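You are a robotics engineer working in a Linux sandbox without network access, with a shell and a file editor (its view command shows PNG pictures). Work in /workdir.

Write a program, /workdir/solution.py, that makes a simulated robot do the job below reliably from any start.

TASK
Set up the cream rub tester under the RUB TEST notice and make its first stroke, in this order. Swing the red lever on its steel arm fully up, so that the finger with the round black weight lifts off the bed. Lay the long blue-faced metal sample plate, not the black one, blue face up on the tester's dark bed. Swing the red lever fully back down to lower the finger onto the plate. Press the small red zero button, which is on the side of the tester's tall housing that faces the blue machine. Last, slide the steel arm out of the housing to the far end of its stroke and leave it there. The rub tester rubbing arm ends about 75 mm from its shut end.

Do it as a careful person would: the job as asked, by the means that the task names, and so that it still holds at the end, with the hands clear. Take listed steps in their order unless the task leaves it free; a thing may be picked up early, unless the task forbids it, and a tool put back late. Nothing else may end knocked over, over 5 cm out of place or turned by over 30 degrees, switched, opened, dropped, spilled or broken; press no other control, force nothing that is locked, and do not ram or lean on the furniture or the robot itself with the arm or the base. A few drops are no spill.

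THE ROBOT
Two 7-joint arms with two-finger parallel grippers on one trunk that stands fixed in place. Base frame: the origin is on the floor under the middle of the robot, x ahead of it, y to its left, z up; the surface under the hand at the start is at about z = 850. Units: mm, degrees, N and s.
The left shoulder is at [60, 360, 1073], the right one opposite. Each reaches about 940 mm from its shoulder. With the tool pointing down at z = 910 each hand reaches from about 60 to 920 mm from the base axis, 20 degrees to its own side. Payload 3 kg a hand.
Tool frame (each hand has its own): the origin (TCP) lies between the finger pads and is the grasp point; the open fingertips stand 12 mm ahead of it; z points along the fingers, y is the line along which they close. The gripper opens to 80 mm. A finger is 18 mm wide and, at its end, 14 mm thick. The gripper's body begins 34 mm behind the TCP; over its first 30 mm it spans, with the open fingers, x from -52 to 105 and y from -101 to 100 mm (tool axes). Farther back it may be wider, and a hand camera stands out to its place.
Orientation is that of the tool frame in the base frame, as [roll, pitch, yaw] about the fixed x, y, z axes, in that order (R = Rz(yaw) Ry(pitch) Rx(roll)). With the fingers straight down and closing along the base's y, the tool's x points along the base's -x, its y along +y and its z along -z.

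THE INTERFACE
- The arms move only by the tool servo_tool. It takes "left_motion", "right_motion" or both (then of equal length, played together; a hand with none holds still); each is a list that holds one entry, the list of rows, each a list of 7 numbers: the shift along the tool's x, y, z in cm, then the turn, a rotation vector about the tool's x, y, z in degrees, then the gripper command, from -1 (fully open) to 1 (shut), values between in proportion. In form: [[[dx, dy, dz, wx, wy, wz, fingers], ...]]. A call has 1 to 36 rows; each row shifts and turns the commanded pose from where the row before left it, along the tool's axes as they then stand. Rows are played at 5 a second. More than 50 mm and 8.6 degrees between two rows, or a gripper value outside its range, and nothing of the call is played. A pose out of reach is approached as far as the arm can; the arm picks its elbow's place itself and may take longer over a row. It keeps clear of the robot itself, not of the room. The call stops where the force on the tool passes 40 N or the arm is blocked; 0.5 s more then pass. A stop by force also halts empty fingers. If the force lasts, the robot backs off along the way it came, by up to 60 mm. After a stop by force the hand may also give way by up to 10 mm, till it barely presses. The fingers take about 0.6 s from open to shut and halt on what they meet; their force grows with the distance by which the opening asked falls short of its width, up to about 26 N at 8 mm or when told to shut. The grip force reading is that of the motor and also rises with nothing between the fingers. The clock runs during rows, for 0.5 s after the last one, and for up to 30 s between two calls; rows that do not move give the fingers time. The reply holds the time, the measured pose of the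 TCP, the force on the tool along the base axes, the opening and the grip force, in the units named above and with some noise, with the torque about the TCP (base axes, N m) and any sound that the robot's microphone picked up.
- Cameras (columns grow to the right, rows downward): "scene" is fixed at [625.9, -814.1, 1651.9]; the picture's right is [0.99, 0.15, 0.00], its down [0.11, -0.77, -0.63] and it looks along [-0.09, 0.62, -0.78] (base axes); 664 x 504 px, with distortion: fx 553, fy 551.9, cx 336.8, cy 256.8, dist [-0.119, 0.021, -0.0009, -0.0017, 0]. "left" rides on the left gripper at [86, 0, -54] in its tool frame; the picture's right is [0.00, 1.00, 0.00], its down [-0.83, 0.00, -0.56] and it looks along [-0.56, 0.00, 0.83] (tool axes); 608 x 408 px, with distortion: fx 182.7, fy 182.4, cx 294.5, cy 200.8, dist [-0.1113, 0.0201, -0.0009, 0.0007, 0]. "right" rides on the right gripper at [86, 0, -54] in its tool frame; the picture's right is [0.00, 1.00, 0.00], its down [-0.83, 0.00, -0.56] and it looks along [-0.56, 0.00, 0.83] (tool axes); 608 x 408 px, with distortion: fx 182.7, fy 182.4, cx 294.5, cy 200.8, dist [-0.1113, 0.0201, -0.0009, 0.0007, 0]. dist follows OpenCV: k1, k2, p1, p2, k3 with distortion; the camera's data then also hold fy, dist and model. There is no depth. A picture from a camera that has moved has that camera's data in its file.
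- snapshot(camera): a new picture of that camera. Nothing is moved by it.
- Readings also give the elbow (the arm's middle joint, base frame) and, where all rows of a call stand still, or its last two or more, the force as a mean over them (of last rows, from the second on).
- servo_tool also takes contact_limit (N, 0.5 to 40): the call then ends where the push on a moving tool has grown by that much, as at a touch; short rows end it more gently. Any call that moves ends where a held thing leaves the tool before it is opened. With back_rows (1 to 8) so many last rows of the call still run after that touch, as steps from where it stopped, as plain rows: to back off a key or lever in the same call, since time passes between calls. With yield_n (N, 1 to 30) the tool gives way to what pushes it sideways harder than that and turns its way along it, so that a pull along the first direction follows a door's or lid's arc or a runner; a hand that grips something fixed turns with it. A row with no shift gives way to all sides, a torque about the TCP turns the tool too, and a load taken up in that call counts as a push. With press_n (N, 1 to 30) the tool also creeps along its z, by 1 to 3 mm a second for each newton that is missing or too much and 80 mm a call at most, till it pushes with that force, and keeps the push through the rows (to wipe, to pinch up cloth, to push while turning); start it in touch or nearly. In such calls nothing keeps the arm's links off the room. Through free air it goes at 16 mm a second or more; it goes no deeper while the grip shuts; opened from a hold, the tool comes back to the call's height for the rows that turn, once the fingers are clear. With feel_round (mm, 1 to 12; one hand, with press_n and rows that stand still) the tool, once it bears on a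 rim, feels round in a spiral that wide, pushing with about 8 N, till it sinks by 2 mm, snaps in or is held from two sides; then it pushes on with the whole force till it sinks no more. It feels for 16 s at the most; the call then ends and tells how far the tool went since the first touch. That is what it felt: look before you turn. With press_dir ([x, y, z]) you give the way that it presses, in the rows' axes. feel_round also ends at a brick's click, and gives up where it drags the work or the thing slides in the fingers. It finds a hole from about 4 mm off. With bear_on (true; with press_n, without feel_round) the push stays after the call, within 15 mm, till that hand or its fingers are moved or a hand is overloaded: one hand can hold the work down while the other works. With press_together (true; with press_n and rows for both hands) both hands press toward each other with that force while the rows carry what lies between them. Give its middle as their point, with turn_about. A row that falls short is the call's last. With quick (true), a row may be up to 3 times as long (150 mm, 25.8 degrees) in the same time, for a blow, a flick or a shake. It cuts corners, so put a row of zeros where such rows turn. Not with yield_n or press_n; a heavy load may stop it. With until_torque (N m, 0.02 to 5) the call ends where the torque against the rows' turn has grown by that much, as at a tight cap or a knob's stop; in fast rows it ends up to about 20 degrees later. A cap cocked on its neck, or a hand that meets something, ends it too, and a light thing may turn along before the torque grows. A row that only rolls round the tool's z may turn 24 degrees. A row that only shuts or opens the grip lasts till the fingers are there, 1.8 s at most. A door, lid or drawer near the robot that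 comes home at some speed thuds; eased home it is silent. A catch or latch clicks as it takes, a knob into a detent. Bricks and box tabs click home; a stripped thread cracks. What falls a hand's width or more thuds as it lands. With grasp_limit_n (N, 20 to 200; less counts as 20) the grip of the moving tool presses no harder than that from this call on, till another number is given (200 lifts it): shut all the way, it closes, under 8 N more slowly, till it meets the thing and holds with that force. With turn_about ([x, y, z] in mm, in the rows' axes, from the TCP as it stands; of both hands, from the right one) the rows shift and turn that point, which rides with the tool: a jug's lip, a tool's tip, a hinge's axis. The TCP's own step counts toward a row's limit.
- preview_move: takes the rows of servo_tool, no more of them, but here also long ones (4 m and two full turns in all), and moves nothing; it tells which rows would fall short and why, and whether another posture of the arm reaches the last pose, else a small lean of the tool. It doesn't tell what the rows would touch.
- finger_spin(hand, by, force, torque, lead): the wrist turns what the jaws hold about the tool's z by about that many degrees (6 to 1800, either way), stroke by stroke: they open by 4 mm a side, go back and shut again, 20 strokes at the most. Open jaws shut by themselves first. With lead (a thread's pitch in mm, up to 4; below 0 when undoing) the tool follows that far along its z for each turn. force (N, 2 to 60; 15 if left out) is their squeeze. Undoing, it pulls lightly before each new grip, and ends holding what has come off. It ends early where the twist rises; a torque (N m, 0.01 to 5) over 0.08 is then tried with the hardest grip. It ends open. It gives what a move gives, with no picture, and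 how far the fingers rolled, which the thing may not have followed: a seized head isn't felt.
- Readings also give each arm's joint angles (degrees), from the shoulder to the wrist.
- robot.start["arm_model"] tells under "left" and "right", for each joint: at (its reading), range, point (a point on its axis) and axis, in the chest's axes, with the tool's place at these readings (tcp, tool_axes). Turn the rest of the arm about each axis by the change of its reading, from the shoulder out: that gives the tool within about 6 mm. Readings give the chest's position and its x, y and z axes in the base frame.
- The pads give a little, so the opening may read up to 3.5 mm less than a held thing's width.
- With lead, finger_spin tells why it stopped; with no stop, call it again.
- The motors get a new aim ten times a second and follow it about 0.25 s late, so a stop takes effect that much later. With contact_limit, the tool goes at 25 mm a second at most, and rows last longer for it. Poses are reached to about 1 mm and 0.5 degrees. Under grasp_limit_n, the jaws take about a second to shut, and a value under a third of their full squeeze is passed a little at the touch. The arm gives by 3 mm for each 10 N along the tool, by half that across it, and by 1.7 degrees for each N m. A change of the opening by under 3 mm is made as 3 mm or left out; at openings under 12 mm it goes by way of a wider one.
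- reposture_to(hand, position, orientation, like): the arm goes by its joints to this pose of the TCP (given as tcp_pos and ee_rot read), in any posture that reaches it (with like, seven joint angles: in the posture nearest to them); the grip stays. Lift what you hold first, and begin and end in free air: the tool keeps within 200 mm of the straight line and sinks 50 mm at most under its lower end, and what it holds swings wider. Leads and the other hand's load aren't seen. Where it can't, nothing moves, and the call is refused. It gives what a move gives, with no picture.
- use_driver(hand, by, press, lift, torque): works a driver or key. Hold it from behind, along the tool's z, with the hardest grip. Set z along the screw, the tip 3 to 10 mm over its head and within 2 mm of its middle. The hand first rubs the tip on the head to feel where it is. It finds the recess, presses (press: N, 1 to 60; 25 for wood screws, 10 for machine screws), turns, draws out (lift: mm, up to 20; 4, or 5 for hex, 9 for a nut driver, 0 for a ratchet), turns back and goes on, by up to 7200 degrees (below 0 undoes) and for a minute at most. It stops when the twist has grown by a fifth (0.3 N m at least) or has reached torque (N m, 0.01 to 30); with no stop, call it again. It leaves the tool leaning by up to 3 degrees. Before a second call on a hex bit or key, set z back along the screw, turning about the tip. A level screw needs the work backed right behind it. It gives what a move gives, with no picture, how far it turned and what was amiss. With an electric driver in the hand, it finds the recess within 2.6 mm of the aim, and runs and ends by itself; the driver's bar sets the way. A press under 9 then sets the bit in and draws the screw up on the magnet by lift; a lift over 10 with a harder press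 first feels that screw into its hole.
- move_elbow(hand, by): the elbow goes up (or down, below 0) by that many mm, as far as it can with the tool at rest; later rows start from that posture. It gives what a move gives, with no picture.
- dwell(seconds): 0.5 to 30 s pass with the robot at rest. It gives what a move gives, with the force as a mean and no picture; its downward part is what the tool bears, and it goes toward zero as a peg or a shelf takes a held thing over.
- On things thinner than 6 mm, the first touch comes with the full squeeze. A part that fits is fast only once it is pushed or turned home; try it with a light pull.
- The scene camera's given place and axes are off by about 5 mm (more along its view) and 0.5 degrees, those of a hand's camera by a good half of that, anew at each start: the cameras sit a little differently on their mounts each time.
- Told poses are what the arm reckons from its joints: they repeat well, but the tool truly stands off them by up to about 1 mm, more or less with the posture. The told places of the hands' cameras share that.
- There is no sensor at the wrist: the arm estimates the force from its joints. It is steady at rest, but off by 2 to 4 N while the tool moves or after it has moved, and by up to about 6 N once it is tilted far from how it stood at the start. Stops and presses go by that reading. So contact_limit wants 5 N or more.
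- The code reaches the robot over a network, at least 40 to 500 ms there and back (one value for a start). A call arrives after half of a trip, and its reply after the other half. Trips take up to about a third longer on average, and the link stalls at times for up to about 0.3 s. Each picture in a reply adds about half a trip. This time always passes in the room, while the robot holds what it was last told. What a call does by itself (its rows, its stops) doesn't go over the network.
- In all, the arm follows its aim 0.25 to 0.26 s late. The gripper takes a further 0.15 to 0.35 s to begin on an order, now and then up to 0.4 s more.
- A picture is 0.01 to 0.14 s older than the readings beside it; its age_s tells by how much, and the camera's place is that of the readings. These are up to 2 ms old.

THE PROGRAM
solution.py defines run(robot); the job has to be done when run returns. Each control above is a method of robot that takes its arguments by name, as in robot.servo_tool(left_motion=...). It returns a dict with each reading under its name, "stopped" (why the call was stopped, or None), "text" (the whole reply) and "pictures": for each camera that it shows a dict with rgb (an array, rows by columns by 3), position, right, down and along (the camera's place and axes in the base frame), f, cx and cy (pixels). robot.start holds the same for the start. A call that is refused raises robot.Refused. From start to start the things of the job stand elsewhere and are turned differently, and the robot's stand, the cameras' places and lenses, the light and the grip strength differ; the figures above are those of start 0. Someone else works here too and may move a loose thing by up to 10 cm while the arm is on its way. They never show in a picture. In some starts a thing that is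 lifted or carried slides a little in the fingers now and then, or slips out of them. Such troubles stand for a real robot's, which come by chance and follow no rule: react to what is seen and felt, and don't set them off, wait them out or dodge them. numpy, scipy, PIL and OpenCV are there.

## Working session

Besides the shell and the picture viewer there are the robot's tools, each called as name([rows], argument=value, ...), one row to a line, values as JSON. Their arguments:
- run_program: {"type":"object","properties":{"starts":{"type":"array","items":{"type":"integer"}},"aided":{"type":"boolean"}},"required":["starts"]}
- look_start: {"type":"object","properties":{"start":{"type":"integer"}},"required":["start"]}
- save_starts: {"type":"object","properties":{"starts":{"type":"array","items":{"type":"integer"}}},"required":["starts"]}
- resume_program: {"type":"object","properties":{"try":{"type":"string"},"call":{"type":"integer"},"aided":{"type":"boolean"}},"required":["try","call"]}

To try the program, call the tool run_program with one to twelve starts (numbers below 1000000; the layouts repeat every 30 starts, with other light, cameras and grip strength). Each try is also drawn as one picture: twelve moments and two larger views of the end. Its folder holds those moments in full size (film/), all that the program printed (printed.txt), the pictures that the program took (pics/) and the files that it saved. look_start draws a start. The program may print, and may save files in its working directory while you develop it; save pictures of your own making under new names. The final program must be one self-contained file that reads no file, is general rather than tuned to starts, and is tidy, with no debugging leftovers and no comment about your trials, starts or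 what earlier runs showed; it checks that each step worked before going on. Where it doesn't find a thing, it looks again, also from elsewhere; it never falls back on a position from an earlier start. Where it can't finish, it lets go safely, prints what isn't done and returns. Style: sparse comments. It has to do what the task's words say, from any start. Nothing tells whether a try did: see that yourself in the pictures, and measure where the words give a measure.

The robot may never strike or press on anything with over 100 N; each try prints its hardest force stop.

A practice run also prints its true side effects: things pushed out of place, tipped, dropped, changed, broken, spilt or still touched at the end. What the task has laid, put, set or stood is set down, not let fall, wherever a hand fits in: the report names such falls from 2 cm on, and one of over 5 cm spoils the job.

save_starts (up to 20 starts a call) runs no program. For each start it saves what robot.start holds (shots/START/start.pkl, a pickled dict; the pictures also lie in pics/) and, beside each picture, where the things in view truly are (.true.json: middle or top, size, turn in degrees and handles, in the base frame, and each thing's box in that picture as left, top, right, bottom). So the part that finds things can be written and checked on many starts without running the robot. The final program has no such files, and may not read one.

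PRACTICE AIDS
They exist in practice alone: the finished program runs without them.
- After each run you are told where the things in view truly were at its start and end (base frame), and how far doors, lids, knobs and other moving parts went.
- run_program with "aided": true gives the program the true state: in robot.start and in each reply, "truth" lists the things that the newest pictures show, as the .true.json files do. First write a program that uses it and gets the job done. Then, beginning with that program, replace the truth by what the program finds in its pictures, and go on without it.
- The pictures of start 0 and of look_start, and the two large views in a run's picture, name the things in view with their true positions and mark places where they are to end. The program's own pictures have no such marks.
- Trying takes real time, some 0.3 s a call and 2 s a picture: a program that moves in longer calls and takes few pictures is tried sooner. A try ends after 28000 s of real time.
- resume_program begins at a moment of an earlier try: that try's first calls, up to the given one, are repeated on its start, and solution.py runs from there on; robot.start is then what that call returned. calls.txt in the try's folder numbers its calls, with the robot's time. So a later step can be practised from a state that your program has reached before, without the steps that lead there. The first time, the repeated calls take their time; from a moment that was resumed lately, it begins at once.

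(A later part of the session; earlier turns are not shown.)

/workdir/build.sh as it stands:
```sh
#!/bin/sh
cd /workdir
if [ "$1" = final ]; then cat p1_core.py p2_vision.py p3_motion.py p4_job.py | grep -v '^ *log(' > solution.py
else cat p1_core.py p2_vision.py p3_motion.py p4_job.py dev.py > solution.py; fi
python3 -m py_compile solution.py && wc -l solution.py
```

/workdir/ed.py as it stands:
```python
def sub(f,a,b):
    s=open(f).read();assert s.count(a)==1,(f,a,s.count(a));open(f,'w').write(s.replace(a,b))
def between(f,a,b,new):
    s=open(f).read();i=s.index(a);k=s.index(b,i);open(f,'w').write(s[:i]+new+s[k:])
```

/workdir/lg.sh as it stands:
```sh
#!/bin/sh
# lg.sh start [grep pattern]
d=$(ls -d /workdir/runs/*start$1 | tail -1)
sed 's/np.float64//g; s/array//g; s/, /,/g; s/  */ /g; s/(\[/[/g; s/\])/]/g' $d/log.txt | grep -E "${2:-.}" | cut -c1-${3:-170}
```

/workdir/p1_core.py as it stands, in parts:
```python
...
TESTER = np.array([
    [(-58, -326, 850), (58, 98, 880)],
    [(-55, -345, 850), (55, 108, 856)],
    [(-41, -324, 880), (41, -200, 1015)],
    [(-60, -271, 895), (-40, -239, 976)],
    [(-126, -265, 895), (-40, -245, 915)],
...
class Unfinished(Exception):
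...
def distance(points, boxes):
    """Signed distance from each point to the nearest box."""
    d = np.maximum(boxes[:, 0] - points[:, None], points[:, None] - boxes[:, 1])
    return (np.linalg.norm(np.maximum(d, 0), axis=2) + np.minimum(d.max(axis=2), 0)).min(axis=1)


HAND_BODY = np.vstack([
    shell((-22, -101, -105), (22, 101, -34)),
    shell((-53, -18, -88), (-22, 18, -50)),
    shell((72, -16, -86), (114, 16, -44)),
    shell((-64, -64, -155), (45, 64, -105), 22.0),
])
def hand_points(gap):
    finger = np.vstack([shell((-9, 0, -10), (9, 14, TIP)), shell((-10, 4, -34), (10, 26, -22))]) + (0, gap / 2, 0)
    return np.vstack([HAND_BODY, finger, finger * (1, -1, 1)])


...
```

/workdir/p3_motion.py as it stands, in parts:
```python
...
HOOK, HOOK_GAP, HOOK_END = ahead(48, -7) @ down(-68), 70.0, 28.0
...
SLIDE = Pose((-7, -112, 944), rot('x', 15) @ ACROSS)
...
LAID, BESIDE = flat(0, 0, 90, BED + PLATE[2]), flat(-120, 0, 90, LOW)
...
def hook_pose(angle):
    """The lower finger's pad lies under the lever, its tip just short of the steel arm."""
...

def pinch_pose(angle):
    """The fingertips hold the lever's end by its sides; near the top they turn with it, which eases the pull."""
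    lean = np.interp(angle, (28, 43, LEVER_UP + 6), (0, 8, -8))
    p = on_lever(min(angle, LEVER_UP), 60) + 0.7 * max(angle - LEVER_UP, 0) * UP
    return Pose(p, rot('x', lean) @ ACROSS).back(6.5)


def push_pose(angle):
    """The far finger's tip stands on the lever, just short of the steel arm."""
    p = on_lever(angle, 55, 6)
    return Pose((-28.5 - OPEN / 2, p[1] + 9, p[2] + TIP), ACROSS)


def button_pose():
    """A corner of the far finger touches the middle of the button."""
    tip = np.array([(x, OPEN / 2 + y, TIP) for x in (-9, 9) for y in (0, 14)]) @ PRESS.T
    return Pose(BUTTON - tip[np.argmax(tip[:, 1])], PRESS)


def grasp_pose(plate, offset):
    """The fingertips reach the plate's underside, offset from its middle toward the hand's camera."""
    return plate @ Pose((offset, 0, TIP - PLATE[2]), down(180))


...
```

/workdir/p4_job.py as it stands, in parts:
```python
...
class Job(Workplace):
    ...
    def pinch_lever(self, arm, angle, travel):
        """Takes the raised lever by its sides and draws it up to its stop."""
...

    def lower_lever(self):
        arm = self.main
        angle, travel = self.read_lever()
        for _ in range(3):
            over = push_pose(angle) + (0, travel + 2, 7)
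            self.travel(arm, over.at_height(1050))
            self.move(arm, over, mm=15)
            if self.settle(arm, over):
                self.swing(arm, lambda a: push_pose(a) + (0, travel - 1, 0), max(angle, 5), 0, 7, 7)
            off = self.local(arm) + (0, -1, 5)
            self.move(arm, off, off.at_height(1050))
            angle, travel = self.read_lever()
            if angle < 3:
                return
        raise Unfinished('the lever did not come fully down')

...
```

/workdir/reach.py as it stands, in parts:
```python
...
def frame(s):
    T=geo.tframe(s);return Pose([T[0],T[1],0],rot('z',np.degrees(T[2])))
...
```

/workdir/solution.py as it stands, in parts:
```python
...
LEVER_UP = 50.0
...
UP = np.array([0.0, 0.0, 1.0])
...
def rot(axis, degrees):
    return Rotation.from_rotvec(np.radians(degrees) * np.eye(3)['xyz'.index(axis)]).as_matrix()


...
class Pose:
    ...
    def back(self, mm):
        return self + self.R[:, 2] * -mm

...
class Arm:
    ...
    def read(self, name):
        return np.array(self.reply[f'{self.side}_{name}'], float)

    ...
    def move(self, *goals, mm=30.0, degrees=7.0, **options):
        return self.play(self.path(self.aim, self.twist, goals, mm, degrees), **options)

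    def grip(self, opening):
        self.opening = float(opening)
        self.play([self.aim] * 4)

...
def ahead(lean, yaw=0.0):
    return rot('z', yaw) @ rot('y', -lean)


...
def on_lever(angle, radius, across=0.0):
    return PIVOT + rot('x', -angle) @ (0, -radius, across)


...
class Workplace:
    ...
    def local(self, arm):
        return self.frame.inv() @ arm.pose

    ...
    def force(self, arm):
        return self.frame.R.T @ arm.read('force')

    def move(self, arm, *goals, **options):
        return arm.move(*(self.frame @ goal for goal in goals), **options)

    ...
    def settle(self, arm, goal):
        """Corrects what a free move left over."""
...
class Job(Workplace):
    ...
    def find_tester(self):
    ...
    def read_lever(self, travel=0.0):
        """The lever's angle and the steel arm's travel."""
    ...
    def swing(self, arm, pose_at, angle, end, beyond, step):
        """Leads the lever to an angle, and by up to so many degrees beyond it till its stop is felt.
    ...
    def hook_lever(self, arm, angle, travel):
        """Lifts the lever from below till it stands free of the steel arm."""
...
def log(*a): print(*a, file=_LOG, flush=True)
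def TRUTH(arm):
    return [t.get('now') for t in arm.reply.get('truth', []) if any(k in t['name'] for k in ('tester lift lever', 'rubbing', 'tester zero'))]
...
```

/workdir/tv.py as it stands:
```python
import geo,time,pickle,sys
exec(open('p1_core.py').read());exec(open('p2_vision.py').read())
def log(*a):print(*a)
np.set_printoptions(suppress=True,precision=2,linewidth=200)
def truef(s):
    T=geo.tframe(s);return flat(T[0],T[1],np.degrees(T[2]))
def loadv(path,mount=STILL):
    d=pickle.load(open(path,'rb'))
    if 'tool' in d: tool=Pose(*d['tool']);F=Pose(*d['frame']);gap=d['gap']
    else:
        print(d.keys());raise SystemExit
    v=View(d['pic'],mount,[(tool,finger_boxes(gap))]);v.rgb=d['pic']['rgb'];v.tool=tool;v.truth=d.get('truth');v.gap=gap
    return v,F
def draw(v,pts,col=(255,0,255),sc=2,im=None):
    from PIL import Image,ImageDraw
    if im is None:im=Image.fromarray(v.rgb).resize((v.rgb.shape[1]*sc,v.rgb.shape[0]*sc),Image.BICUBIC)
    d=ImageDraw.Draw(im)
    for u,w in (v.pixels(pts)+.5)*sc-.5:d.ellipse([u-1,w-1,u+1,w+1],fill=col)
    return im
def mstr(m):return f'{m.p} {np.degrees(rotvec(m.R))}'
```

```bash
cd /workdir; cat fake.py
```

```text
"""offline kinematic rehearsal of the whole job"""
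import os
os.environ['OMP_NUM_THREADS']='1';os.environ['OPENBLAS_NUM_THREADS']='1'
import geo,sys,copy,time
for f in ('p1_core.py','p2_vision.py','p3_motion.py','p4_job.py'):exec(open(f).read())
np.set_printoptions(suppress=True,precision=1,linewidth=200)
LOG=[]
def log(*a):LOG.append(' '.join(str(x) for x in a))
def TRUTH(a):return ''
def truef(s):
    T=geo.tframe(s);return flat(T[0],T[1],np.degrees(T[2]))
class Robot:
    class Refused(Exception):pass
    def __init__(s,layout,rng):
        s.start={k:v for k,v in geo.load(layout).items() if k!='pictures'};s.state=dict(s.start);s.state['stopped']=None
        s.ch={k:Chain(s.start,k) for k in('left','right')};s.q={k:s.ch[k].zero.copy() for k in s.ch};s.cmd={k:s.ch[k].tool for k in s.ch}
        s.worst=(99,'');s.job=None;s.rng=rng;s.calls=0;s.rows=0;s.repost=0
        for k in s.ch:s.set(k,80)
        s.start=dict(s.state)
    def set(s,k,gap):
        t=s.ch[k].forward(s.q[k])[0]
        s.state.update({k+'_tcp_pos':t.p,k+'_ee_rot':Rotation.from_matrix(t.R).as_euler('xyz',degrees=True),k+'_joint angles':s.q[k].copy(),k+'_finger_gap':gap,k+'_force':np.zeros(3)})
        return t
    def servo_tool(s,left_motion=None,right_motion=None,**o):
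        k,rows=('left',left_motion[0]) if left_motion else ('right',right_motion[0]);s.calls+=1;s.rows+=len(rows)
        j=s.job;arm=j.arms[k=='left'];s.state['stopped']=None
        for r in rows:
            assert np.linalg.norm(r[:3])<=5 and np.linalg.norm(r[3:6])<=8.6,r
            s.cmd[k]=s.cmd[k]@Pose(np.array(r[:3])*10,Rotation.from_rotvec(np.radians(r[3:6])).as_matrix())
            s.q[k],miss=real_ik(s.ch[k],s.cmd[k],s.q[k],s.rng)
            gap=max((1-r[6])*40,j.thick if k==j.working.side else 0) if j.working else 80
            t=s.set(k,gap)
            if j.watch:
                room=j.room(arm,j.frame.inv()@t,s.q[k],gap)
                if room<s.worst[0]:s.worst=(round(room),k,(j.frame.inv()@t).p.round(),j.stage)
        if miss>3:s.cmd[k]=t;s.state['stopped']='short';log('SHORT',miss)
        s.state['heard']='click'
        return dict(s.state)
    def reposture_to(s,hand,position,orientation,like):
        s.q[hand]=s.ch[hand].inverse(s.cmd[hand],like)[0];s.set(hand,80);s.repost+=1;return dict(s.state)
def real_ik(ch,goal,q,rng):
    q=np.clip(q+rng.normal(0,0.7,7),ch.low,ch.high)
    return ch.inverse(goal,q)
class Fake(Job):
    watch=False;thick=0;stage='';held=False;slips=0
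    def look(s,arm):return 'close'
    def picture(s,c):return None
    def seek_plate(s):return s.plate+(*s.robot.rng.normal(0,6,2),0)
    def sight_plate(s,*a):
        if s.moved is not None:s.plate,s.moved=s.moved,None
        return s.plate
    def read_lever(s,travel=0.):
        s.travel(s.take_over(s.main),LEVER_VIEW+(0,travel,0));return s.lever
    def quiet(s,f,*a):
        s.watch=False;r=f(*a);s.watch=True;return r
    def swing(s,arm,pose_at,angle,end,beyond,step):
        s.move(arm,*[pose_at(a) for a in np.linspace(angle,end,6)]);s.lever=(end,0)
    def move(s,arm,*g,**o):
        w=s.watch
        if sys._getframe(1).f_code.co_name=='reach':s.watch=True
        if s.held and s.slips and s.robot.rng.random()<.25:
            p=s.local(arm)@arm.load
            if distance(p.at_height(857)(PLATE_POINTS),FIXED).min()>0:s.plate=flat(*p.p[:2],p.yaw,857);s.held=False;s.thick=0;s.slips-=1;log('SLIP');return False
        r=Job.move(s,arm,*g,**o);s.watch=w
        if arm.load and (s.held or 'press_n' in o):
            p=s.local(arm)@arm.load;s.plate=flat(*p.p[:2],p.yaw,887 if over_bed(p) else 857)
        return r
    def touch_down(s,arm,pose,margin):
        s.move(arm,pose+margin*UP,mm=15);s.move(arm,pose,mm=5);return 0
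    def pick_plate(s,arm,plate,grasp):
        s.touch_down(arm,grasp,11);s.thick=55;arm.grip(0);s.held=True
        arm.load=s.local(arm).inv()@Pose(plate.p,grasp.R@down(180))
        s.move(arm,s.aim(arm)+((HIGH if over_bed(plate) else LOW)-plate.p[2])*UP,mm=6);return s.held
    def put_plate(s,arm):
        Job.put_plate(s,arm)
    def holds_plate(s,arm):return s.held
    def check_load(s,arm):
        if s.held and over_bed(s.plate):s.watch=False
        return s.held
    def let_go(s,arm):
        s.held=False;s.thick=0;Job.let_go(s,arm);s.watch=True
    def pinch_lever(s,*a):s.thick=12;Job.pinch_lever(s,*a);s.thick=0
    def make_stroke(s):
        s.thick=34;s.lever=(0,0);r=s.read_lever
        def rl(t=0.):
            x=r(t);s.lever=(0,78);return x
        s.read_lever=rl;Job.make_stroke(s)
def plates(layout):
    T=geo.tframe(layout);P={tuple(geo.toT(T,t['centre'])[:2].round()):t['yaw']-np.degrees(T[2]) for t in geo.things(layout) if t['name']=='rub sample plate'}
    k=max(P,key=lambda k:k[1]);return flat(*k,P[k],857)
def trial(arg):
    layout,seed=arg;LOG.clear()
    rng=np.random.default_rng(seed*30+layout);r=Robot(layout,rng);j=r.job=Fake(r);j.frame=truef(layout);j.lever=(0,0)
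    for a in j.arms:a.face(j.frame.p)
    j.plate=plates(layout);j.moved=None;j.slips=seed%3==2
    while seed and j.moved is None:
        d=rot('z',rng.uniform(0,360))@(rng.uniform(40,100),0,0);p=flat(*(j.plate.p+d)[:2],j.plate.yaw+rng.uniform(-20,20),857);pts=p(PLATE_POINTS)
        if distance(pts,FIXED).min()>10 and pts[:,0].min()>-265:j.moved=p
    where=j.moved or j.plate;res='ok'
    try:
        arm=j.main=j.arm_for(grasp_pose(LAID,38),hook_pose(0),SLIDE)
        for p in SURVEY:j.travel(arm,p)
        for j.stage,f in(('up',j.raise_lever),('plate',j.lay_plate),('down',j.lower_lever),('button',j.press_button),('stroke',j.make_stroke)):log('==',j.stage);j.watch=j.stage=='plate';f()
        j.park(j.working)
    except Unfinished as e:res=f'FAIL {j.stage}: {e}'
    n=lambda k:sum(l.startswith(k) for l in LOG)
    return dict(layout=layout,seed=seed,res=res,at=(*where.p[:2].round().astype(int).tolist(),round(where.yaw%180)),worst=r.worst,grasp=n('grasp'),drag=n('drag '),short=n('SHORT'),repost=r.repost,rows=r.rows,slip=n('SLIP')),list(LOG)
if __name__=='__main__':
    if sys.argv[1]=='one':
        o,L=trial((int(sys.argv[2]),int(sys.argv[3])));print('\n'.join(L));print(o)
    else:
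        from multiprocessing import Pool
        R=[o for o,_ in Pool(os.cpu_count()).map(trial,[(l,s) for s in range(int(sys.argv[1]),int(sys.argv[2])) for l in range(30)],1)]
        for o in R:
            if o['res']!='ok' or o['worst'][0]<2 or o['short'] or o['grasp']+o['drag']>5+2*o['slip']:print(*o.values())
        print(len(R),'trials; fail',sum(o['res']!='ok' for o in R),'drag',np.mean([o['drag']>0 for o in R]),'repost',np.mean([o['repost'] for o in R]),'rows',np.mean([o['rows'] for o in R]))
```

```bash
cd /workdir; cat > x2.py <<'EOF'
def clamp_pose(angle, lead=0.0):
    z = ahead(48, np.interp(angle + lead, (35, 60), (-7, 0))) @ -UP
    y = np.cross(z, rot('x', -angle - lead)[:, 1]); y /= np.linalg.norm(y)
    return Pose(on_lever(angle, 54), np.c_[np.cross(y, z), y, z]).back(1)
def clamp_lever(self, arm, angle, travel):
    hold = clamp_pose(angle) + (0, travel, 0)
    self.travel(arm, hold.back(70), 34)
    self.move(arm, hold.back(25))
    if self.settle(arm, hold.back(25)) and self.move(arm, hold, mm=5, contact_limit=8):
        arm.grip(0)
        log('clamp gap', arm.gap, self.force(arm), arm.read('gripper_force'), TRUTH(arm), arm.joints)
        shift = (self.local(arm).p - hold.p) * (1, 0, 1) + (0, travel, 0)
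        self.swing(arm, lambda a: clamp_pose(min(a, 50), np.interp(a, (angle, angle + 8), (0, 10))) + shift + 0.6 * max(a - 50, 0) * UP, min(angle, LEVER_UP - 1), LEVER_UP, 14, 4)
        log('moment', self.frame.R.T @ arm.read('moment'), arm.joints)
        self.move(arm, self.local(arm))
        arm.grip(34)
    self.move(arm, self.local(arm).back(60))
def run(robot):
    j=Job(robot);j.find_tester();arm=j.main
    angle,travel=j.read_lever()
    j.hook_lever(arm,angle,travel)
    angle,travel=j.read_lever()
    clamp_lever(j,arm,angle,travel)
    angle,travel=j.read_lever()
    print(angle,travel)
EOF
./build.sh; cat x2.py >> solution.py
```

```text
1116 solution.py
```

run_program(starts=[35,38], aided=true)

```text
start 35: the program ran to its end; ended at 67 s after 42 calls; force stops 0; side effects: none; picture: runs/018_start35/film.png
truly, at the start (base frame, mm): rub tester lift lever middle [627.0, -538.0, 936.0], turned to -0.0 degrees (shut 0.0, open 50.0); rub sample plate middle [460.0, -97.0, 853.0], turned -94.0 degrees; rub tester bed top [645.0, -410.0, 880.0], turned -90.0 degrees; rub tester zero button middle [645.0, -728.0, 970.0], slid to -0.0 (shut 0.0, open 4.0); rub tester rubbing arm middle [645.0, -585.0, 935.0], slid to 0.0 (shut 0.0, open 85.0); shade card middle [445.0, 90.0, 852.0], turned -90.0 degrees; rub tester crank middle [570.0, -665.0, 923.0], turned to 0.0 degrees (shut 0.0, open 360.0); shade card middle [445.0, 230.0, 852.0], turned -90.0 degrees; rub tester weighted finger middle [645.0, -470.0, 966.0], slid to -0.0 (shut 0.0, open 20.0); rub sample plate middle [425.0, -681.0, 853.0], turned -90.0 degrees
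truly, at the end (base frame, mm): rub tester lift lever middle [627.0, -528.0, 959.0], turned to 50.0 degrees (shut 0.0, open 50.0); rub sample plate middle [460.0, -97.0, 853.0], turned -94.0 degrees; rub tester bed top [645.0, -410.0, 880.0], turned -90.0 degrees; rub tester zero button middle [645.0, -728.0, 970.0], slid to -0.0 (shut 0.0, open 4.0); rub tester rubbing arm middle [645.0, -585.0, 935.0], slid to 0.0 (shut 0.0, open 85.0); rub tester weighted finger middle [645.0, -470.0, 986.0], slid to 20.0 (shut 0.0, open 20.0); rub tester crank middle [570.0, -665.0, 923.0], turned to 0.0 degrees (shut 0.0, open 360.0); rub sample plate middle [425.0, -681.0, 853.0], turned -90.0 degrees; foam sample middle [455.0, 590.0, 858.0], turned -90.0 degrees; foam sample middle [455.0, 700.0, 856.0], turned -90.0 degrees; thickness gauge lift lever middle [665.0, 681.0, 1000.0], turned to -0.0 degrees (shut 0.0, open 45.0)
truly, parts that move: rub tester lift lever turns from 0 (shut) to 50 (open) degrees: -0 at the start, -0 to 50 on the way, 50 at the end; rub tester zero button slides from 0 (shut) to 4 (open) mm: -0 at the start, -0 to -0 on the way, -0 at the end; rub tester rubbing arm slides from 0 (shut) to 85 (open) mm: 0 at the start, 0 to 1.3 on the way, 0 at the end; rub tester crank turns from 0 (shut) to 360 (open) degrees: 0 at the start, 0 to 0 on the way, 0 at the end; rub tester weighted finger slides from 0 (shut) to 20 (open) mm: -0 at the start, -0 to 20 on the way, 20 at the end; thickness gauge lift lever turns from 0 (shut) to 45 (open) degrees: -0 at the start, -0 to -0 on the way, -0 at the end; hinge cycler power switch turns from 0 (shut) to 90 (open) degrees: 0 at the start, 0 to 0 on the way, 0 at the end
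50.75 0.0

start 38: the program ran to its end; ended at 87 s after 42 calls; force stops 0; side effects: none; picture: runs/018_start38/film.png
truly, at the start (base frame, mm): rub tester lift lever middle [627.0, -238.0, 936.0], turned to -0.0 degrees (shut 0.0, open 50.0); rub sample plate middle [445.0, 216.0, 853.0], turned 124.0 degrees; rub tester bed top [645.0, -110.0, 880.0], turned -90.0 degrees; rub tester zero button middle [645.0, -428.0, 970.0], slid to -0.0 (shut 0.0, open 4.0); rub tester rubbing arm middle [645.0, -285.0, 935.0], slid to 0.0 (shut 0.0, open 85.0); rub tester crank middle [570.0, -365.0, 923.0], turned to 0.0 degrees (shut 0.0, open 360.0); rub tester weighted finger middle [645.0, -170.0, 966.0], slid to -0.0 (shut 0.0, open 20.0); rub sample plate middle [425.0, -216.0, 853.0], turned -90.0 degrees; hinge cycler power switch middle [553.0, -680.0, 905.0], turned to 0.0 degrees (shut 0.0, open 90.0); knee hinge with blue pads middle [420.0, -735.0, 856.0], turned -90.0 degrees; knee hinge with black pads middle [475.0, -735.0, 856.0], turned -90.0 degrees; hinge cycler flex button middle [557.0, -770.0, 912.0], slid to -0.0 (shut 0.0, open 4.0)
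truly, at the end (base frame, mm): rub tester lift lever middle [627.0, -226.0, 959.0], turned to 50.0 degrees (shut 0.0, open 50.0); rub sample plate middle [445.0, 216.0, 853.0], turned 124.0 degrees; rub tester bed top [645.0, -110.0, 880.0], turned -90.0 degrees; rub tester zero button middle [645.0, -428.0, 970.0], slid to -0.0 (shut 0.0, open 4.0); rub tester rubbing arm middle [645.0, -283.0, 935.0], slid to 1.9 (shut 0.0, open 85.0); rub tester weighted finger middle [645.0, -168.0, 986.0], slid to 20.0 (shut 0.0, open 20.0); rub tester crank middle [570.0, -365.0, 923.0], turned to 0.0 degrees (shut 0.0, open 360.0); rub sample plate middle [425.0, -216.0, 853.0], turned -90.0 degrees; shade card middle [445.0, 530.0, 852.0], turned -90.0 degrees; shade card middle [445.0, 390.0, 852.0], turned -90.0 degrees
truly, parts that move: rub tester lift lever turns from 0 (shut) to 50 (open) degrees: -0 at the start, -0 to 50 on the way, 50 at the end; rub tester zero button slides from 0 (shut) to 4 (open) mm: -0 at the start, -0 to -0 on the way, -0 at the end; rub tester rubbing arm slides from 0 (shut) to 85 (open) mm: 0 at the start, 0 to 3.4 on the way, 1.9 at the end; rub tester crank turns from 0 (shut) to 360 (open) degrees: 0 at the start, 0 to 0 on the way, 0 at the end; rub tester weighted finger slides from 0 (shut) to 20 (open) mm: -0 at the start, -0 to 20 on the way, 20 at the end; hinge cycler power switch turns from 0 (shut) to 90 (open) degrees: 0 at the start, 0 to 0 on the way, 0 at the end; hinge cycler flex button slides from 0 (shut) to 4 (open) mm: -0 at the start, -0 to -0 on the way, -0 at the end
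51.5 1.5
```

```bash
cd /workdir; ./lg.sh 35 'swing|clamp|moment|lever|stop|route' 200; echo; ./lg.sh 38 'swing|clamp|moment|lever|stop|route' 200
```

```text
route left [-315. 925. 1203.] 2 room 15
route right [ -30. 10. 1060.] 1 room 55
route right [ -40. -140. 1090.] 1 room 54
route right [ -50. -110. 1075.] 1 room 59
route right [ -50. -110. 1075.] 1 room 59
lever 0.95 [-0.2 -0.5 0.8]
route right [ -54. -137. 990.] 1 room 14
 swing -0.2 0 [ 0.6 -137.7 948.9] [-0.2 1.8 -5. ] 70.7 [0.1,-0.0,-0.0]
 swing -0.2 0 [ 0.7 -137.9 950.2] [ -1.5 2.9 -15.3] 72.4 [0.1,-0.0,-0.0]
 swing 2.6 0 [ 0.7 -138.2 953.9] [ -1.5 2.3 -18.5] 72.9 [3.0,-0.0,-0.0]
 swing 7.8 0 [ 0.5 -138.2 959.2] [ -2.9 0.9 -18.7] 73.2 [7.6,-0.0,-0.0]
 swing 12.5 0 [ 0.3 -137.9 963.9] [ -2.3 2.1 -20.4] 73.2 [12.2,-0.0,-0.0]
 swing 17.5 0 [ -0.1 -137.4 968.9] [ -4.3 3. -21.7] 73.4 [16.9,-0.0,-0.0]
 swing 22.3 0 [ -0.2 -136.5 973.7] [ -4.5 1.9 -21.3] 73.4 [21.2,-0.0,-0.0]
 swing 25.7 0 [ -0.5 -135. 976.9] [ -5.4 1.7 -26.7] 74.5 [23.5,-0.0,1.3]
 swing 28.0 0 [ -1. -135.4 981.6] [ -7. 1.3 -28.7] 74.8 [27.9,-0.0,0.5]
route right [ -50. -110. 1075.] 3 room 25
lever 0.95 [28.8 -1. 0. ]
route right [ -70. -139. 1009.] 1 room 32
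clamp gap 16.7 [-2.6 0.7 -1.9] 23.9 [27.9,-0.0,0.1] [-35. 13.8 21. 121.8 132.2 3.5 -77.2]
 swing 29.5 0 [ -19.7 -143.9 962.6] [ -3.6 0.2 -13.9] 18.9 [29.0,-0.0,0.1]
 swing 32.4 0 [ -20. -142.6 965. ] [ -4.2 1. -22.3] 18.9 [31.7,-0.0,-0.0]
 swing 38.7 0 [ -19.7 -140.3 969.8] [ -4.8 5.5 -25. ] 19.4 [37.6,-0.0,-0.0]
 swing 44.7 0 [ -20.8 -136.9 974. ] [ -8.2 3.3 -20. ] 19.7 [42.9,-0.0,-0.0]
 swing 48.7 0 [ -21.4 -134.4 976.6] [ -9.9 4.3 -20.4] 19.7 [46.7,-0.0,-0.0]
 swing 52.2 0 [ -21.9 -132.5 978.7] [ -9.1 3.7 -21.9] 19.2 [49.1,-0.0,-0.0]
 swing 53.0 1 [ -21.8 -132. 979.2] [-10.6 5.4 -27.4] 18.6 [50.0,-0.0,-0.0]
 swing 53.0 2 [ -21.8 -132. 979.2] [-10.1 4.8 -30.9] 18.6 [50.0,-0.0,-0.0]
moment [ 0.9 -0.5 -0.4] [-35.5 9.2 22.4 127.6 111.1 8.6 -84. ]
route right [ -50. -110. 1075.] 1 room 30
lever 0.93 [50.8 -0.5 -0.5]

route left [-315. 624. 1203.] 2 room 5
route right [ -30. 10. 1060.] 1 room 51
route right [ -40. -140. 1090.] 1 room 54
route right [ -50. -110. 1075.] 1 room 59
route right [ -50. -110. 1075.] 1 room 59
lever 0.95 [0.5 0.2 1. ]
route right [ -54. -137. 991.] 1 room 14
 swing 0.5 0 [ 0.5 -137. 949.4] [-2.4 0.1 -2.2] 70.3 [0.1,-0.0,0.0]
 swing 0.5 0 [ -0.5 -137.1 951.7] [ -4. -0.6 -11. ] 72.3 [0.1,-0.0,-0.0]
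 swing 4.9 0 [ -0.5 -137.6 956.2] [ -5. 0.5 -13.6] 72.8 [4.1,-0.0,-0.0]
 swing 9.6 0 [ -0.7 -137.7 961. ] [ -6.1 0.1 -12.3] 73.0 [8.5,-0.0,-0.0]
 swing 14.6 0 [ -0.8 -137. 966.1] [ -5.7 -0.8 -13.7] 73.3 [13.1,-0.0,-0.0]
 swing 19.7 0 [ -0.8 -136.1 971.1] [ -6.2 -0.6 -13.2] 73.3 [18.2,-0.0,0.3]
 swing 24.0 0 [ -0.9 -134.6 975.3] [ -7.9 -2. -14.9] 73.6 [22.4,-0.0,0.7]
 swing 27.4 0 [ -1.2 -133.3 978.5] [ -9.4 -2.6 -18.8] 74.5 [24.6,-0.0,1.9]
 swing 28.0 0 [ -2.1 -133.6 983.6] [ -9.7 -1.4 -18.1] 74.5 [29.1,-0.0,2.4]
route right [ -50. -110. 1075.] 3 room 26
lever 0.93 [29.2 2. 1. ]
route right [ -70. -137. 1010.] 1 room 31
clamp gap 16.9 [ 1.5 -0.5 2.6] 19.8 [29.0,-0.0,2.2] [-101.6 -26.4 114. 145.6 -2.8 -20.5 98.2]
 swing 30.5 0 [ -19. -140.4 963. ] [ -3.6 -0.9 -10.2] 19.2 [30.1,-0.0,3.4]
 swing 36.6 0 [ -19.6 -140. 967.8] [ -5. -1.4 -10.7] 18.4 [35.3,-0.0,1.2]
 swing 42.2 0 [ -20.4 -136.5 971.9] [-8. -1.4 -9.6] 19.6 [40.6,-0.0,1.1]
 swing 48.2 0 [ -20.9 -132. 975.9] [ -8.9 -2. -10.2] 19.9 [46.3,-0.0,2.2]
 swing 51.9 0 [ -21.7 -130.4 978.1] [-11.8 -2.4 -10.1] 18.9 [49.5,-0.0,1.6]
 swing 52.4 1 [ -21.7 -130.3 978.4] [-11.4 -1.8 -14.8] 18.8 [50.0,-0.0,1.4]
 swing 52.5 2 [ -21.7 -130.2 978.5] [-10.1 -2.1 -22.8] 18.8 [50.0,-0.0,1.4]
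moment [ 0.7 -0.3 -0.2] [-100.8 -22.9 109.4 145.6 -19.3 -22.4 79.3]
route right [ -50. -110. 1075.] 1 room 27
lever 0.92 [51.5 1.5 0. ]
```

View /workdir/runs/018_start35/film.png

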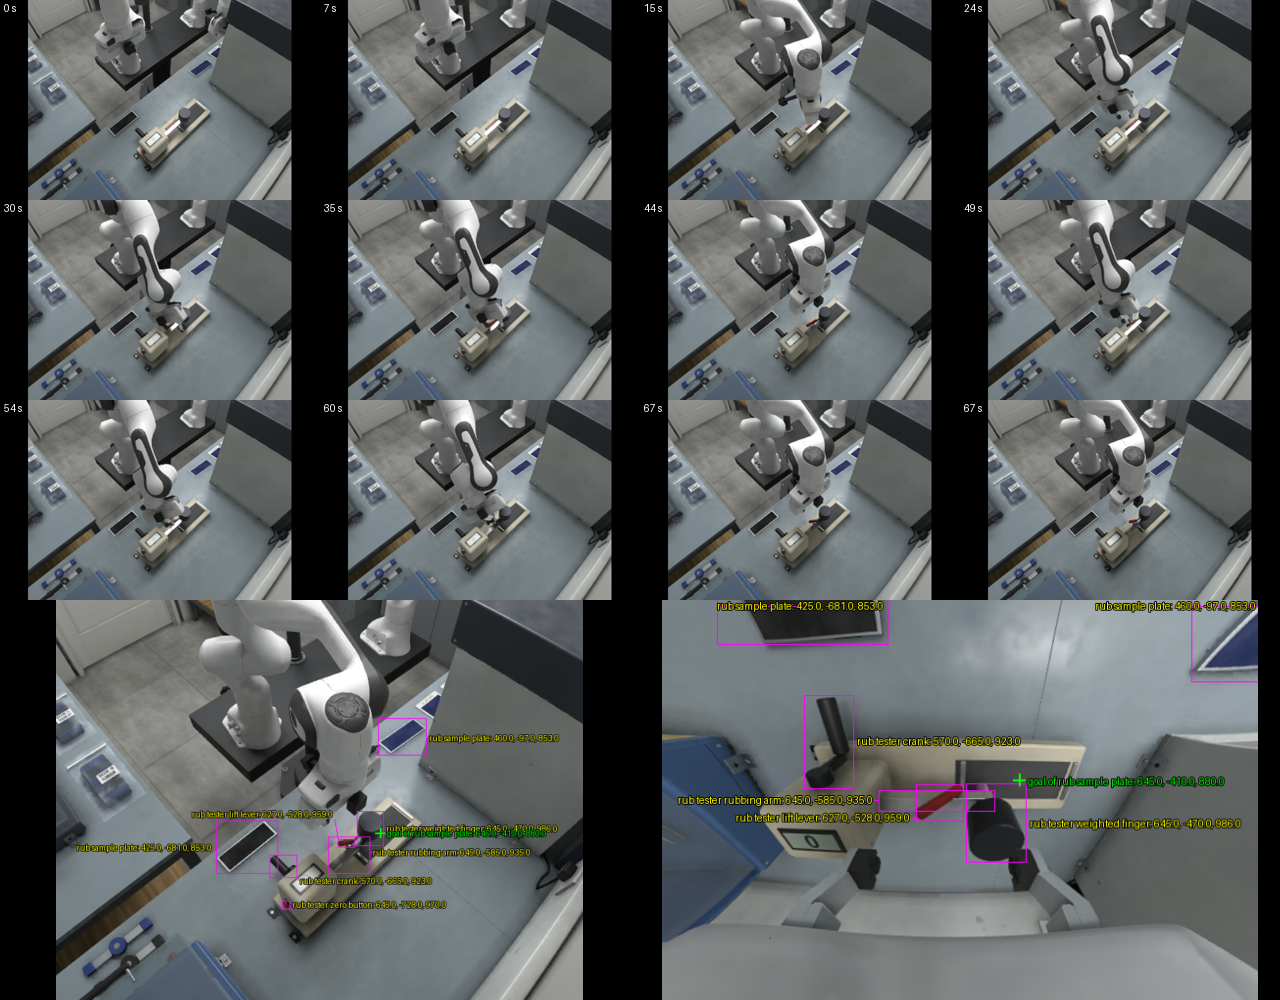

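```bash
cd /workdir; cat t9.py t14.py; cat > t17.py <<'EOF'
from t9 import *
def clamp_pose(angle, lead=0.0,y0=-7):
    z = ahead(48, np.interp(angle + lead, (35, 60), (y0, 0))) @ -UP
    y = np.cross(z, rot('x', -angle - lead)[:, 1]); y /= np.linalg.norm(y)
    return Pose(on_lever(angle, 54), np.c_[np.cross(y, z), y, z]).back(1)
B=np.delete(TESTER,[5,6],0);ARM=np.array([[(-10,-200,926),(10,-48,944)]],float)
for y0 in (-7,-10,-13):
  o=[]
  for a,l in ((15,0),(18,0),(21,0),(24,0),(28,0),(30,10),(40,10),(50,0),(50,10)):
    p=clamp_pose(a,l,y0);d=[distance(p(HAND_BODY),B[i:i+1]).min() for i in range(len(B))]
    f=distance(p(hand_points(17)[len(HAND_BODY):]),ARM).min()
    f2=min(distance(p.back(b)(hand_points(34)[len(HAND_BODY):]),ARM).min() for b in (0,10))
    o.append(f'{a}+{l}: {min(d):.0f}({np.argmin(d)}) f{f:.0f},{f2:.0f}')
  print(y0,*o,sep=' | ')
EOF
python3 t17.py
```

```text
from tv import *
exec(open('p3_motion.py').read());exec(open('p4_job.py').read())
def log(*a):pass
class R:pass
def mk(s):
    r=R();r.start=geo.load(s);j=Job(r);j.frame=truef(s);j.main=j.arms[0];[a.face(j.frame.p) for a in j.arms];return j
def info(j,arm,g,gap=72):
    q=arm.joints
    for pose in arm.path(arm.pose,arm.twist,[j.frame@g],150,40):q,miss=arm.chain.inverse(pose,q)
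    pts=arm.chain.forward(q)[1];c,r=arm.chain.spheres(q);B=np.vstack([FURNITURE,TESTER])
    return f'miss {miss:.0f} reach {np.linalg.norm(pts[5]-pts[0]):.0f} links {(distance(j.frame.inv()(c),B)-r).min():.0f} hand {distance(g(hand_points(gap)),B).min():.0f} q {q.round()}'
if __name__=='__main__':
    j=mk(5)
    for g in (button_pose(),button_pose()+(-30,-45,60)):print(info(j,j.arms[0],g))
    j=mk(19)
    for arm in j.arms:
        for yaw in (-30,0,30,180):print(arm.side,yaw,info(j,arm,Pose((-131,353,869),down(yaw)),0))
from t9 import *
seen=set()
for s in range(30):
    j=mk(s);key=tuple(j.frame.p.round())
    if key in seen:continue
    seen.add(key);arm=j.arms[s==3];o=[]
    for nm,g in (('prehook',hook_pose(0)+(-55,0,39)),('hook-25',hook_pose(0)+(-25,0,-6)),('hook',hook_pose(0)+(0,0,-6)),('hookout',hook_pose(28)+(-45,0,-6)),('btn',button_pose()),('btn0',button_pose()+(-30,-45,60)),('laid',grasp_pose(LAID,38)),('slide',SLIDE+(0,78,0))):
        a=j.arms[0] if 'btn' in nm else arm
        q=a.joints;cur=a.pose
        for p in a.path(a.pose,a.twist,[j.frame@LEVER_VIEW,j.frame@g] if a is arm else [j.frame@g],30,7):q,m=a.chain.inverse(p,q)
        mg=np.minimum(q-a.chain.low,a.chain.high-q);k=mg.argmin();pts=a.chain.forward(q)[1]
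        o.append(f'{nm} q{k+1}:{mg[k]:.0f}'+(f' MISS{m:.0f}' if m>1 else '')+(f' r{np.linalg.norm(pts[5]-pts[0]):.0f}' if np.linalg.norm(pts[5]-pts[0])>680 else ''))
    print(s,key[:2],*o,sep=' | ')
-7 | 15+0: 6(2) f3,9 | 18+0: 8(2) f5,10 | 21+0: 8(2) f5,10 | 24+0: 9(2) f5,10 | 28+0: 12(2) f7,9 | 30+10: 10(5) f8,9 | 40+10: 6(5) f13,13 | 50+0: 10(5) f18,17 | 50+10: 11(5) f17,17
-10 | 15+0: 8(2) f3,9 | 18+0: 10(2) f5,11 | 21+0: 11(2) f5,11 | 24+0: 12(2) f6,10 | 28+0: 14(2) f7,10 | 30+10: 9(5) f8,10 | 40+10: 5(5) f13,14 | 50+0: 9(5) f18,18 | 50+10: 11(5) f17,17
-13 | 15+0: 10(2) f2,8 | 18+0: 12(2) f5,11 | 21+0: 13(2) f5,11 | 24+0: 14(2) f6,11 | 28+0: 16(5) f7,11 | 30+10: 8(5) f8,10 | 40+10: 5(5) f13,14 | 50+0: 9(5) f18,18 | 50+10: 11(5) f17,17
```

```bash
cd /workdir; python3 - <<'EOF'
from ed import *
between('p3_motion.py','def pinch_pose(angle):','def push_pose(angle):','''def clamp_pose(angle, lead=0.0):
    """The fingers lie above and below the lever; rolled ahead of it, they turn it like a spanner."""
    angle, over = min(angle, LEVER_UP), max(angle - LEVER_UP, 0)
    z = ahead(48, np.interp(angle + lead, (35, 60), (-9, 0))) @ -UP
    y = np.cross(z, rot('x', -angle - lead)[:, 1])
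    y /= np.linalg.norm(y)
    return Pose(on_lever(angle, 54) + 0.6 * over * UP, np.c_[np.cross(y, z), y, z]).back(1)


''')
between('p4_job.py','    def pinch_lever(','    def lower_lever(','''    def clamp_lever(self, arm, angle, travel):
        """Clamps the half-raised lever and turns it up to its stop."""
        hold = clamp_pose(angle) + (0, travel, 0)
        self.travel(arm, hold.back(70), 34)
        self.move(arm, hold.back(25))
        if self.settle(arm, hold.back(25)) and self.move(arm, hold, mm=5, contact_limit=8):
            arm.grip(0)
            log('clamp', arm.gap, self.force(arm), arm.read('gripper_force'), arm.joints)
            if 9 < arm.gap < 23:
                shift = (self.local(arm).p - hold.p) * (1, 0, 1) + (0, travel, 0)
                self.swing(arm, lambda a: clamp_pose(a, np.clip(1.25 * (a - angle), 0, 10)) + shift,
                           min(angle, LEVER_UP - 1), LEVER_UP, 14, 4)
                self.move(arm, self.local(arm))
            arm.grip(34)
        self.move(arm, self.local(arm).back(60))

    def raise_lever(self):
        angle, travel = self.read_lever()
        for _ in range(6):
            hooked = angle < HOOK_END - 8
            (self.hook_lever if hooked else self.clamp_lever)(self.main, angle, travel)
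            angle, travel = self.read_lever()
            if not hooked and angle > LEVER_UP - 3:
                return
        raise Unfinished('the lever did not come fully up')

''')
sub('fake.py','def pinch_lever(s,*a):s.thick=12;Job.pinch_lever(s,*a);s.thick=0','def clamp_lever(s,*a):s.thick=17;Job.clamp_lever(s,*a);s.thick=0')
sub('t14.py',"(('prehook',hook_pose(0)+(-55,0,39)),('hook-25',hook_pose(0)+(-25,0,-6)),('hook',hook_pose(0)+(0,0,-6)),('hookout',hook_pose(28)+(-45,0,-6)),('btn',button_pose()),('btn0',button_pose()+(-30,-45,60)),('laid',grasp_pose(LAID,38)),('slide',SLIDE+(0,78,0)))","(('prehook',hook_pose(0)+(-55,0,39)),('hook-25',hook_pose(0)+(-25,0,-6)),('c70',clamp_pose(26).back(70)),('c25',clamp_pose(26).back(25)),('c',clamp_pose(26)),('c50',clamp_pose(52,10)),('out',clamp_pose(50,10).back(60)))")
EOF
python3 t14.py; ./build.sh; python3 fake.py 0 2
```

```text
0 | (np.float64(645.0), np.float64(-110.0)) | prehook q7:1 | hook-25 q7:0 | c70 q7:2 | c25 q7:1 | c q7:2 | c50 q7:0 | out q7:11
1 | (np.float64(795.0), np.float64(-110.0)) | prehook q7:2 | hook-25 q7:8 | c70 q7:1 | c25 q7:3 | c q7:6 | c50 q6:23 | out q6:24
2 | (np.float64(591.0), np.float64(-746.0)) | prehook q6:12 | hook-25 q6:8 | c70 q7:0 | c25 q6:11 | c q6:11 | c50 q6:10 | out q6:28
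3 | (np.float64(605.0), np.float64(378.0)) | prehook q4:50 | hook-25 q4:53 | c70 q4:48 | c25 q4:52 | c q4:55 | c50 q7:42 | out q7:44
4 | (np.float64(695.0), np.float64(-160.0)) | prehook q7:0 | hook-25 q7:0 | c70 q7:0 | c25 q7:0 | c q7:2 | c50 q6:5 | out q7:2
5 | (np.float64(645.0), np.float64(-410.0)) | prehook q6:39 | hook-25 q5:27 | c70 q6:37 | c25 q5:34 | c q5:28 | c50 q6:43 | out q4:37
7 | (np.float64(745.0), np.float64(-210.0)) | prehook q7:0 | hook-25 q6:12 | c70 q7:0 | c25 q7:2 | c q7:10 | c50 q6:16 | out q6:17
9 | (np.float64(745.0), np.float64(-110.0)) | prehook q7:1 | hook-25 q7:0 | c70 q7:2 | c25 q7:0 | c q7:1 | c50 q6:18 | out q7:11
10 | (np.float64(795.0), np.float64(-160.0)) | prehook q7:9 | hook-25 q6:19 | c70 q7:4 | c25 q7:13 | c q7:20 | c50 q6:21 | out q6:22
12 | (np.float64(695.0), np.float64(-260.0)) | prehook q7:0 | hook-25 q6:5 | c70 q7:1 | c25 q7:0 | c q7:0 | c50 q6:12 | out q5:23
20 | (np.float64(520.0), np.float64(-675.0)) | prehook q6:6 | hook-25 q6:3 MISS7 | c70 q6:9 | c25 q6:3 | c q6:0 | c50 q6:4 | out q4:11
24 | (np.float64(745.0), np.float64(-160.0)) | prehook q7:0 | hook-25 q7:10 | c70 q7:2 | c25 q7:0 | c q7:4 | c50 q6:16 | out q6:17
26 | (np.float64(695.0), np.float64(-110.0)) | prehook q7:0 | hook-25 q7:0 | c70 q7:1 | c25 q7:0 | c q7:2 | c50 q7:5 | out q7:2
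29 | (np.float64(595.0), np.float64(-360.0)) | prehook q6:4 | hook-25 q5:14 | c70 q6:9 | c25 q5:16 | c q5:15 | c50 q4:37 | out q6:6
1120 solution.py
18 0 ok (-210, 4, 137) (-1, 'left', array([ -42.,  152., 1170.]), '') 2 0 0 0 485 0
20 0 ok (-225, 192, 63) (7, 'right', array([-14.,  38., 899.]), 'plate') 2 0 2 0 499 0
18 1 ok (-199, 49, 120) (-1, 'left', array([ -42.,  152., 1170.]), '') 2 0 0 0 485 0
20 1 ok (-204, 104, 65) (7, 'right', array([ -5.,  38., 899.]), 'plate') 2 0 1 1 511 0
60 trials; fail 0 drag 0.18333333333333332 repost 0.55 rows 505.3833333333333
```

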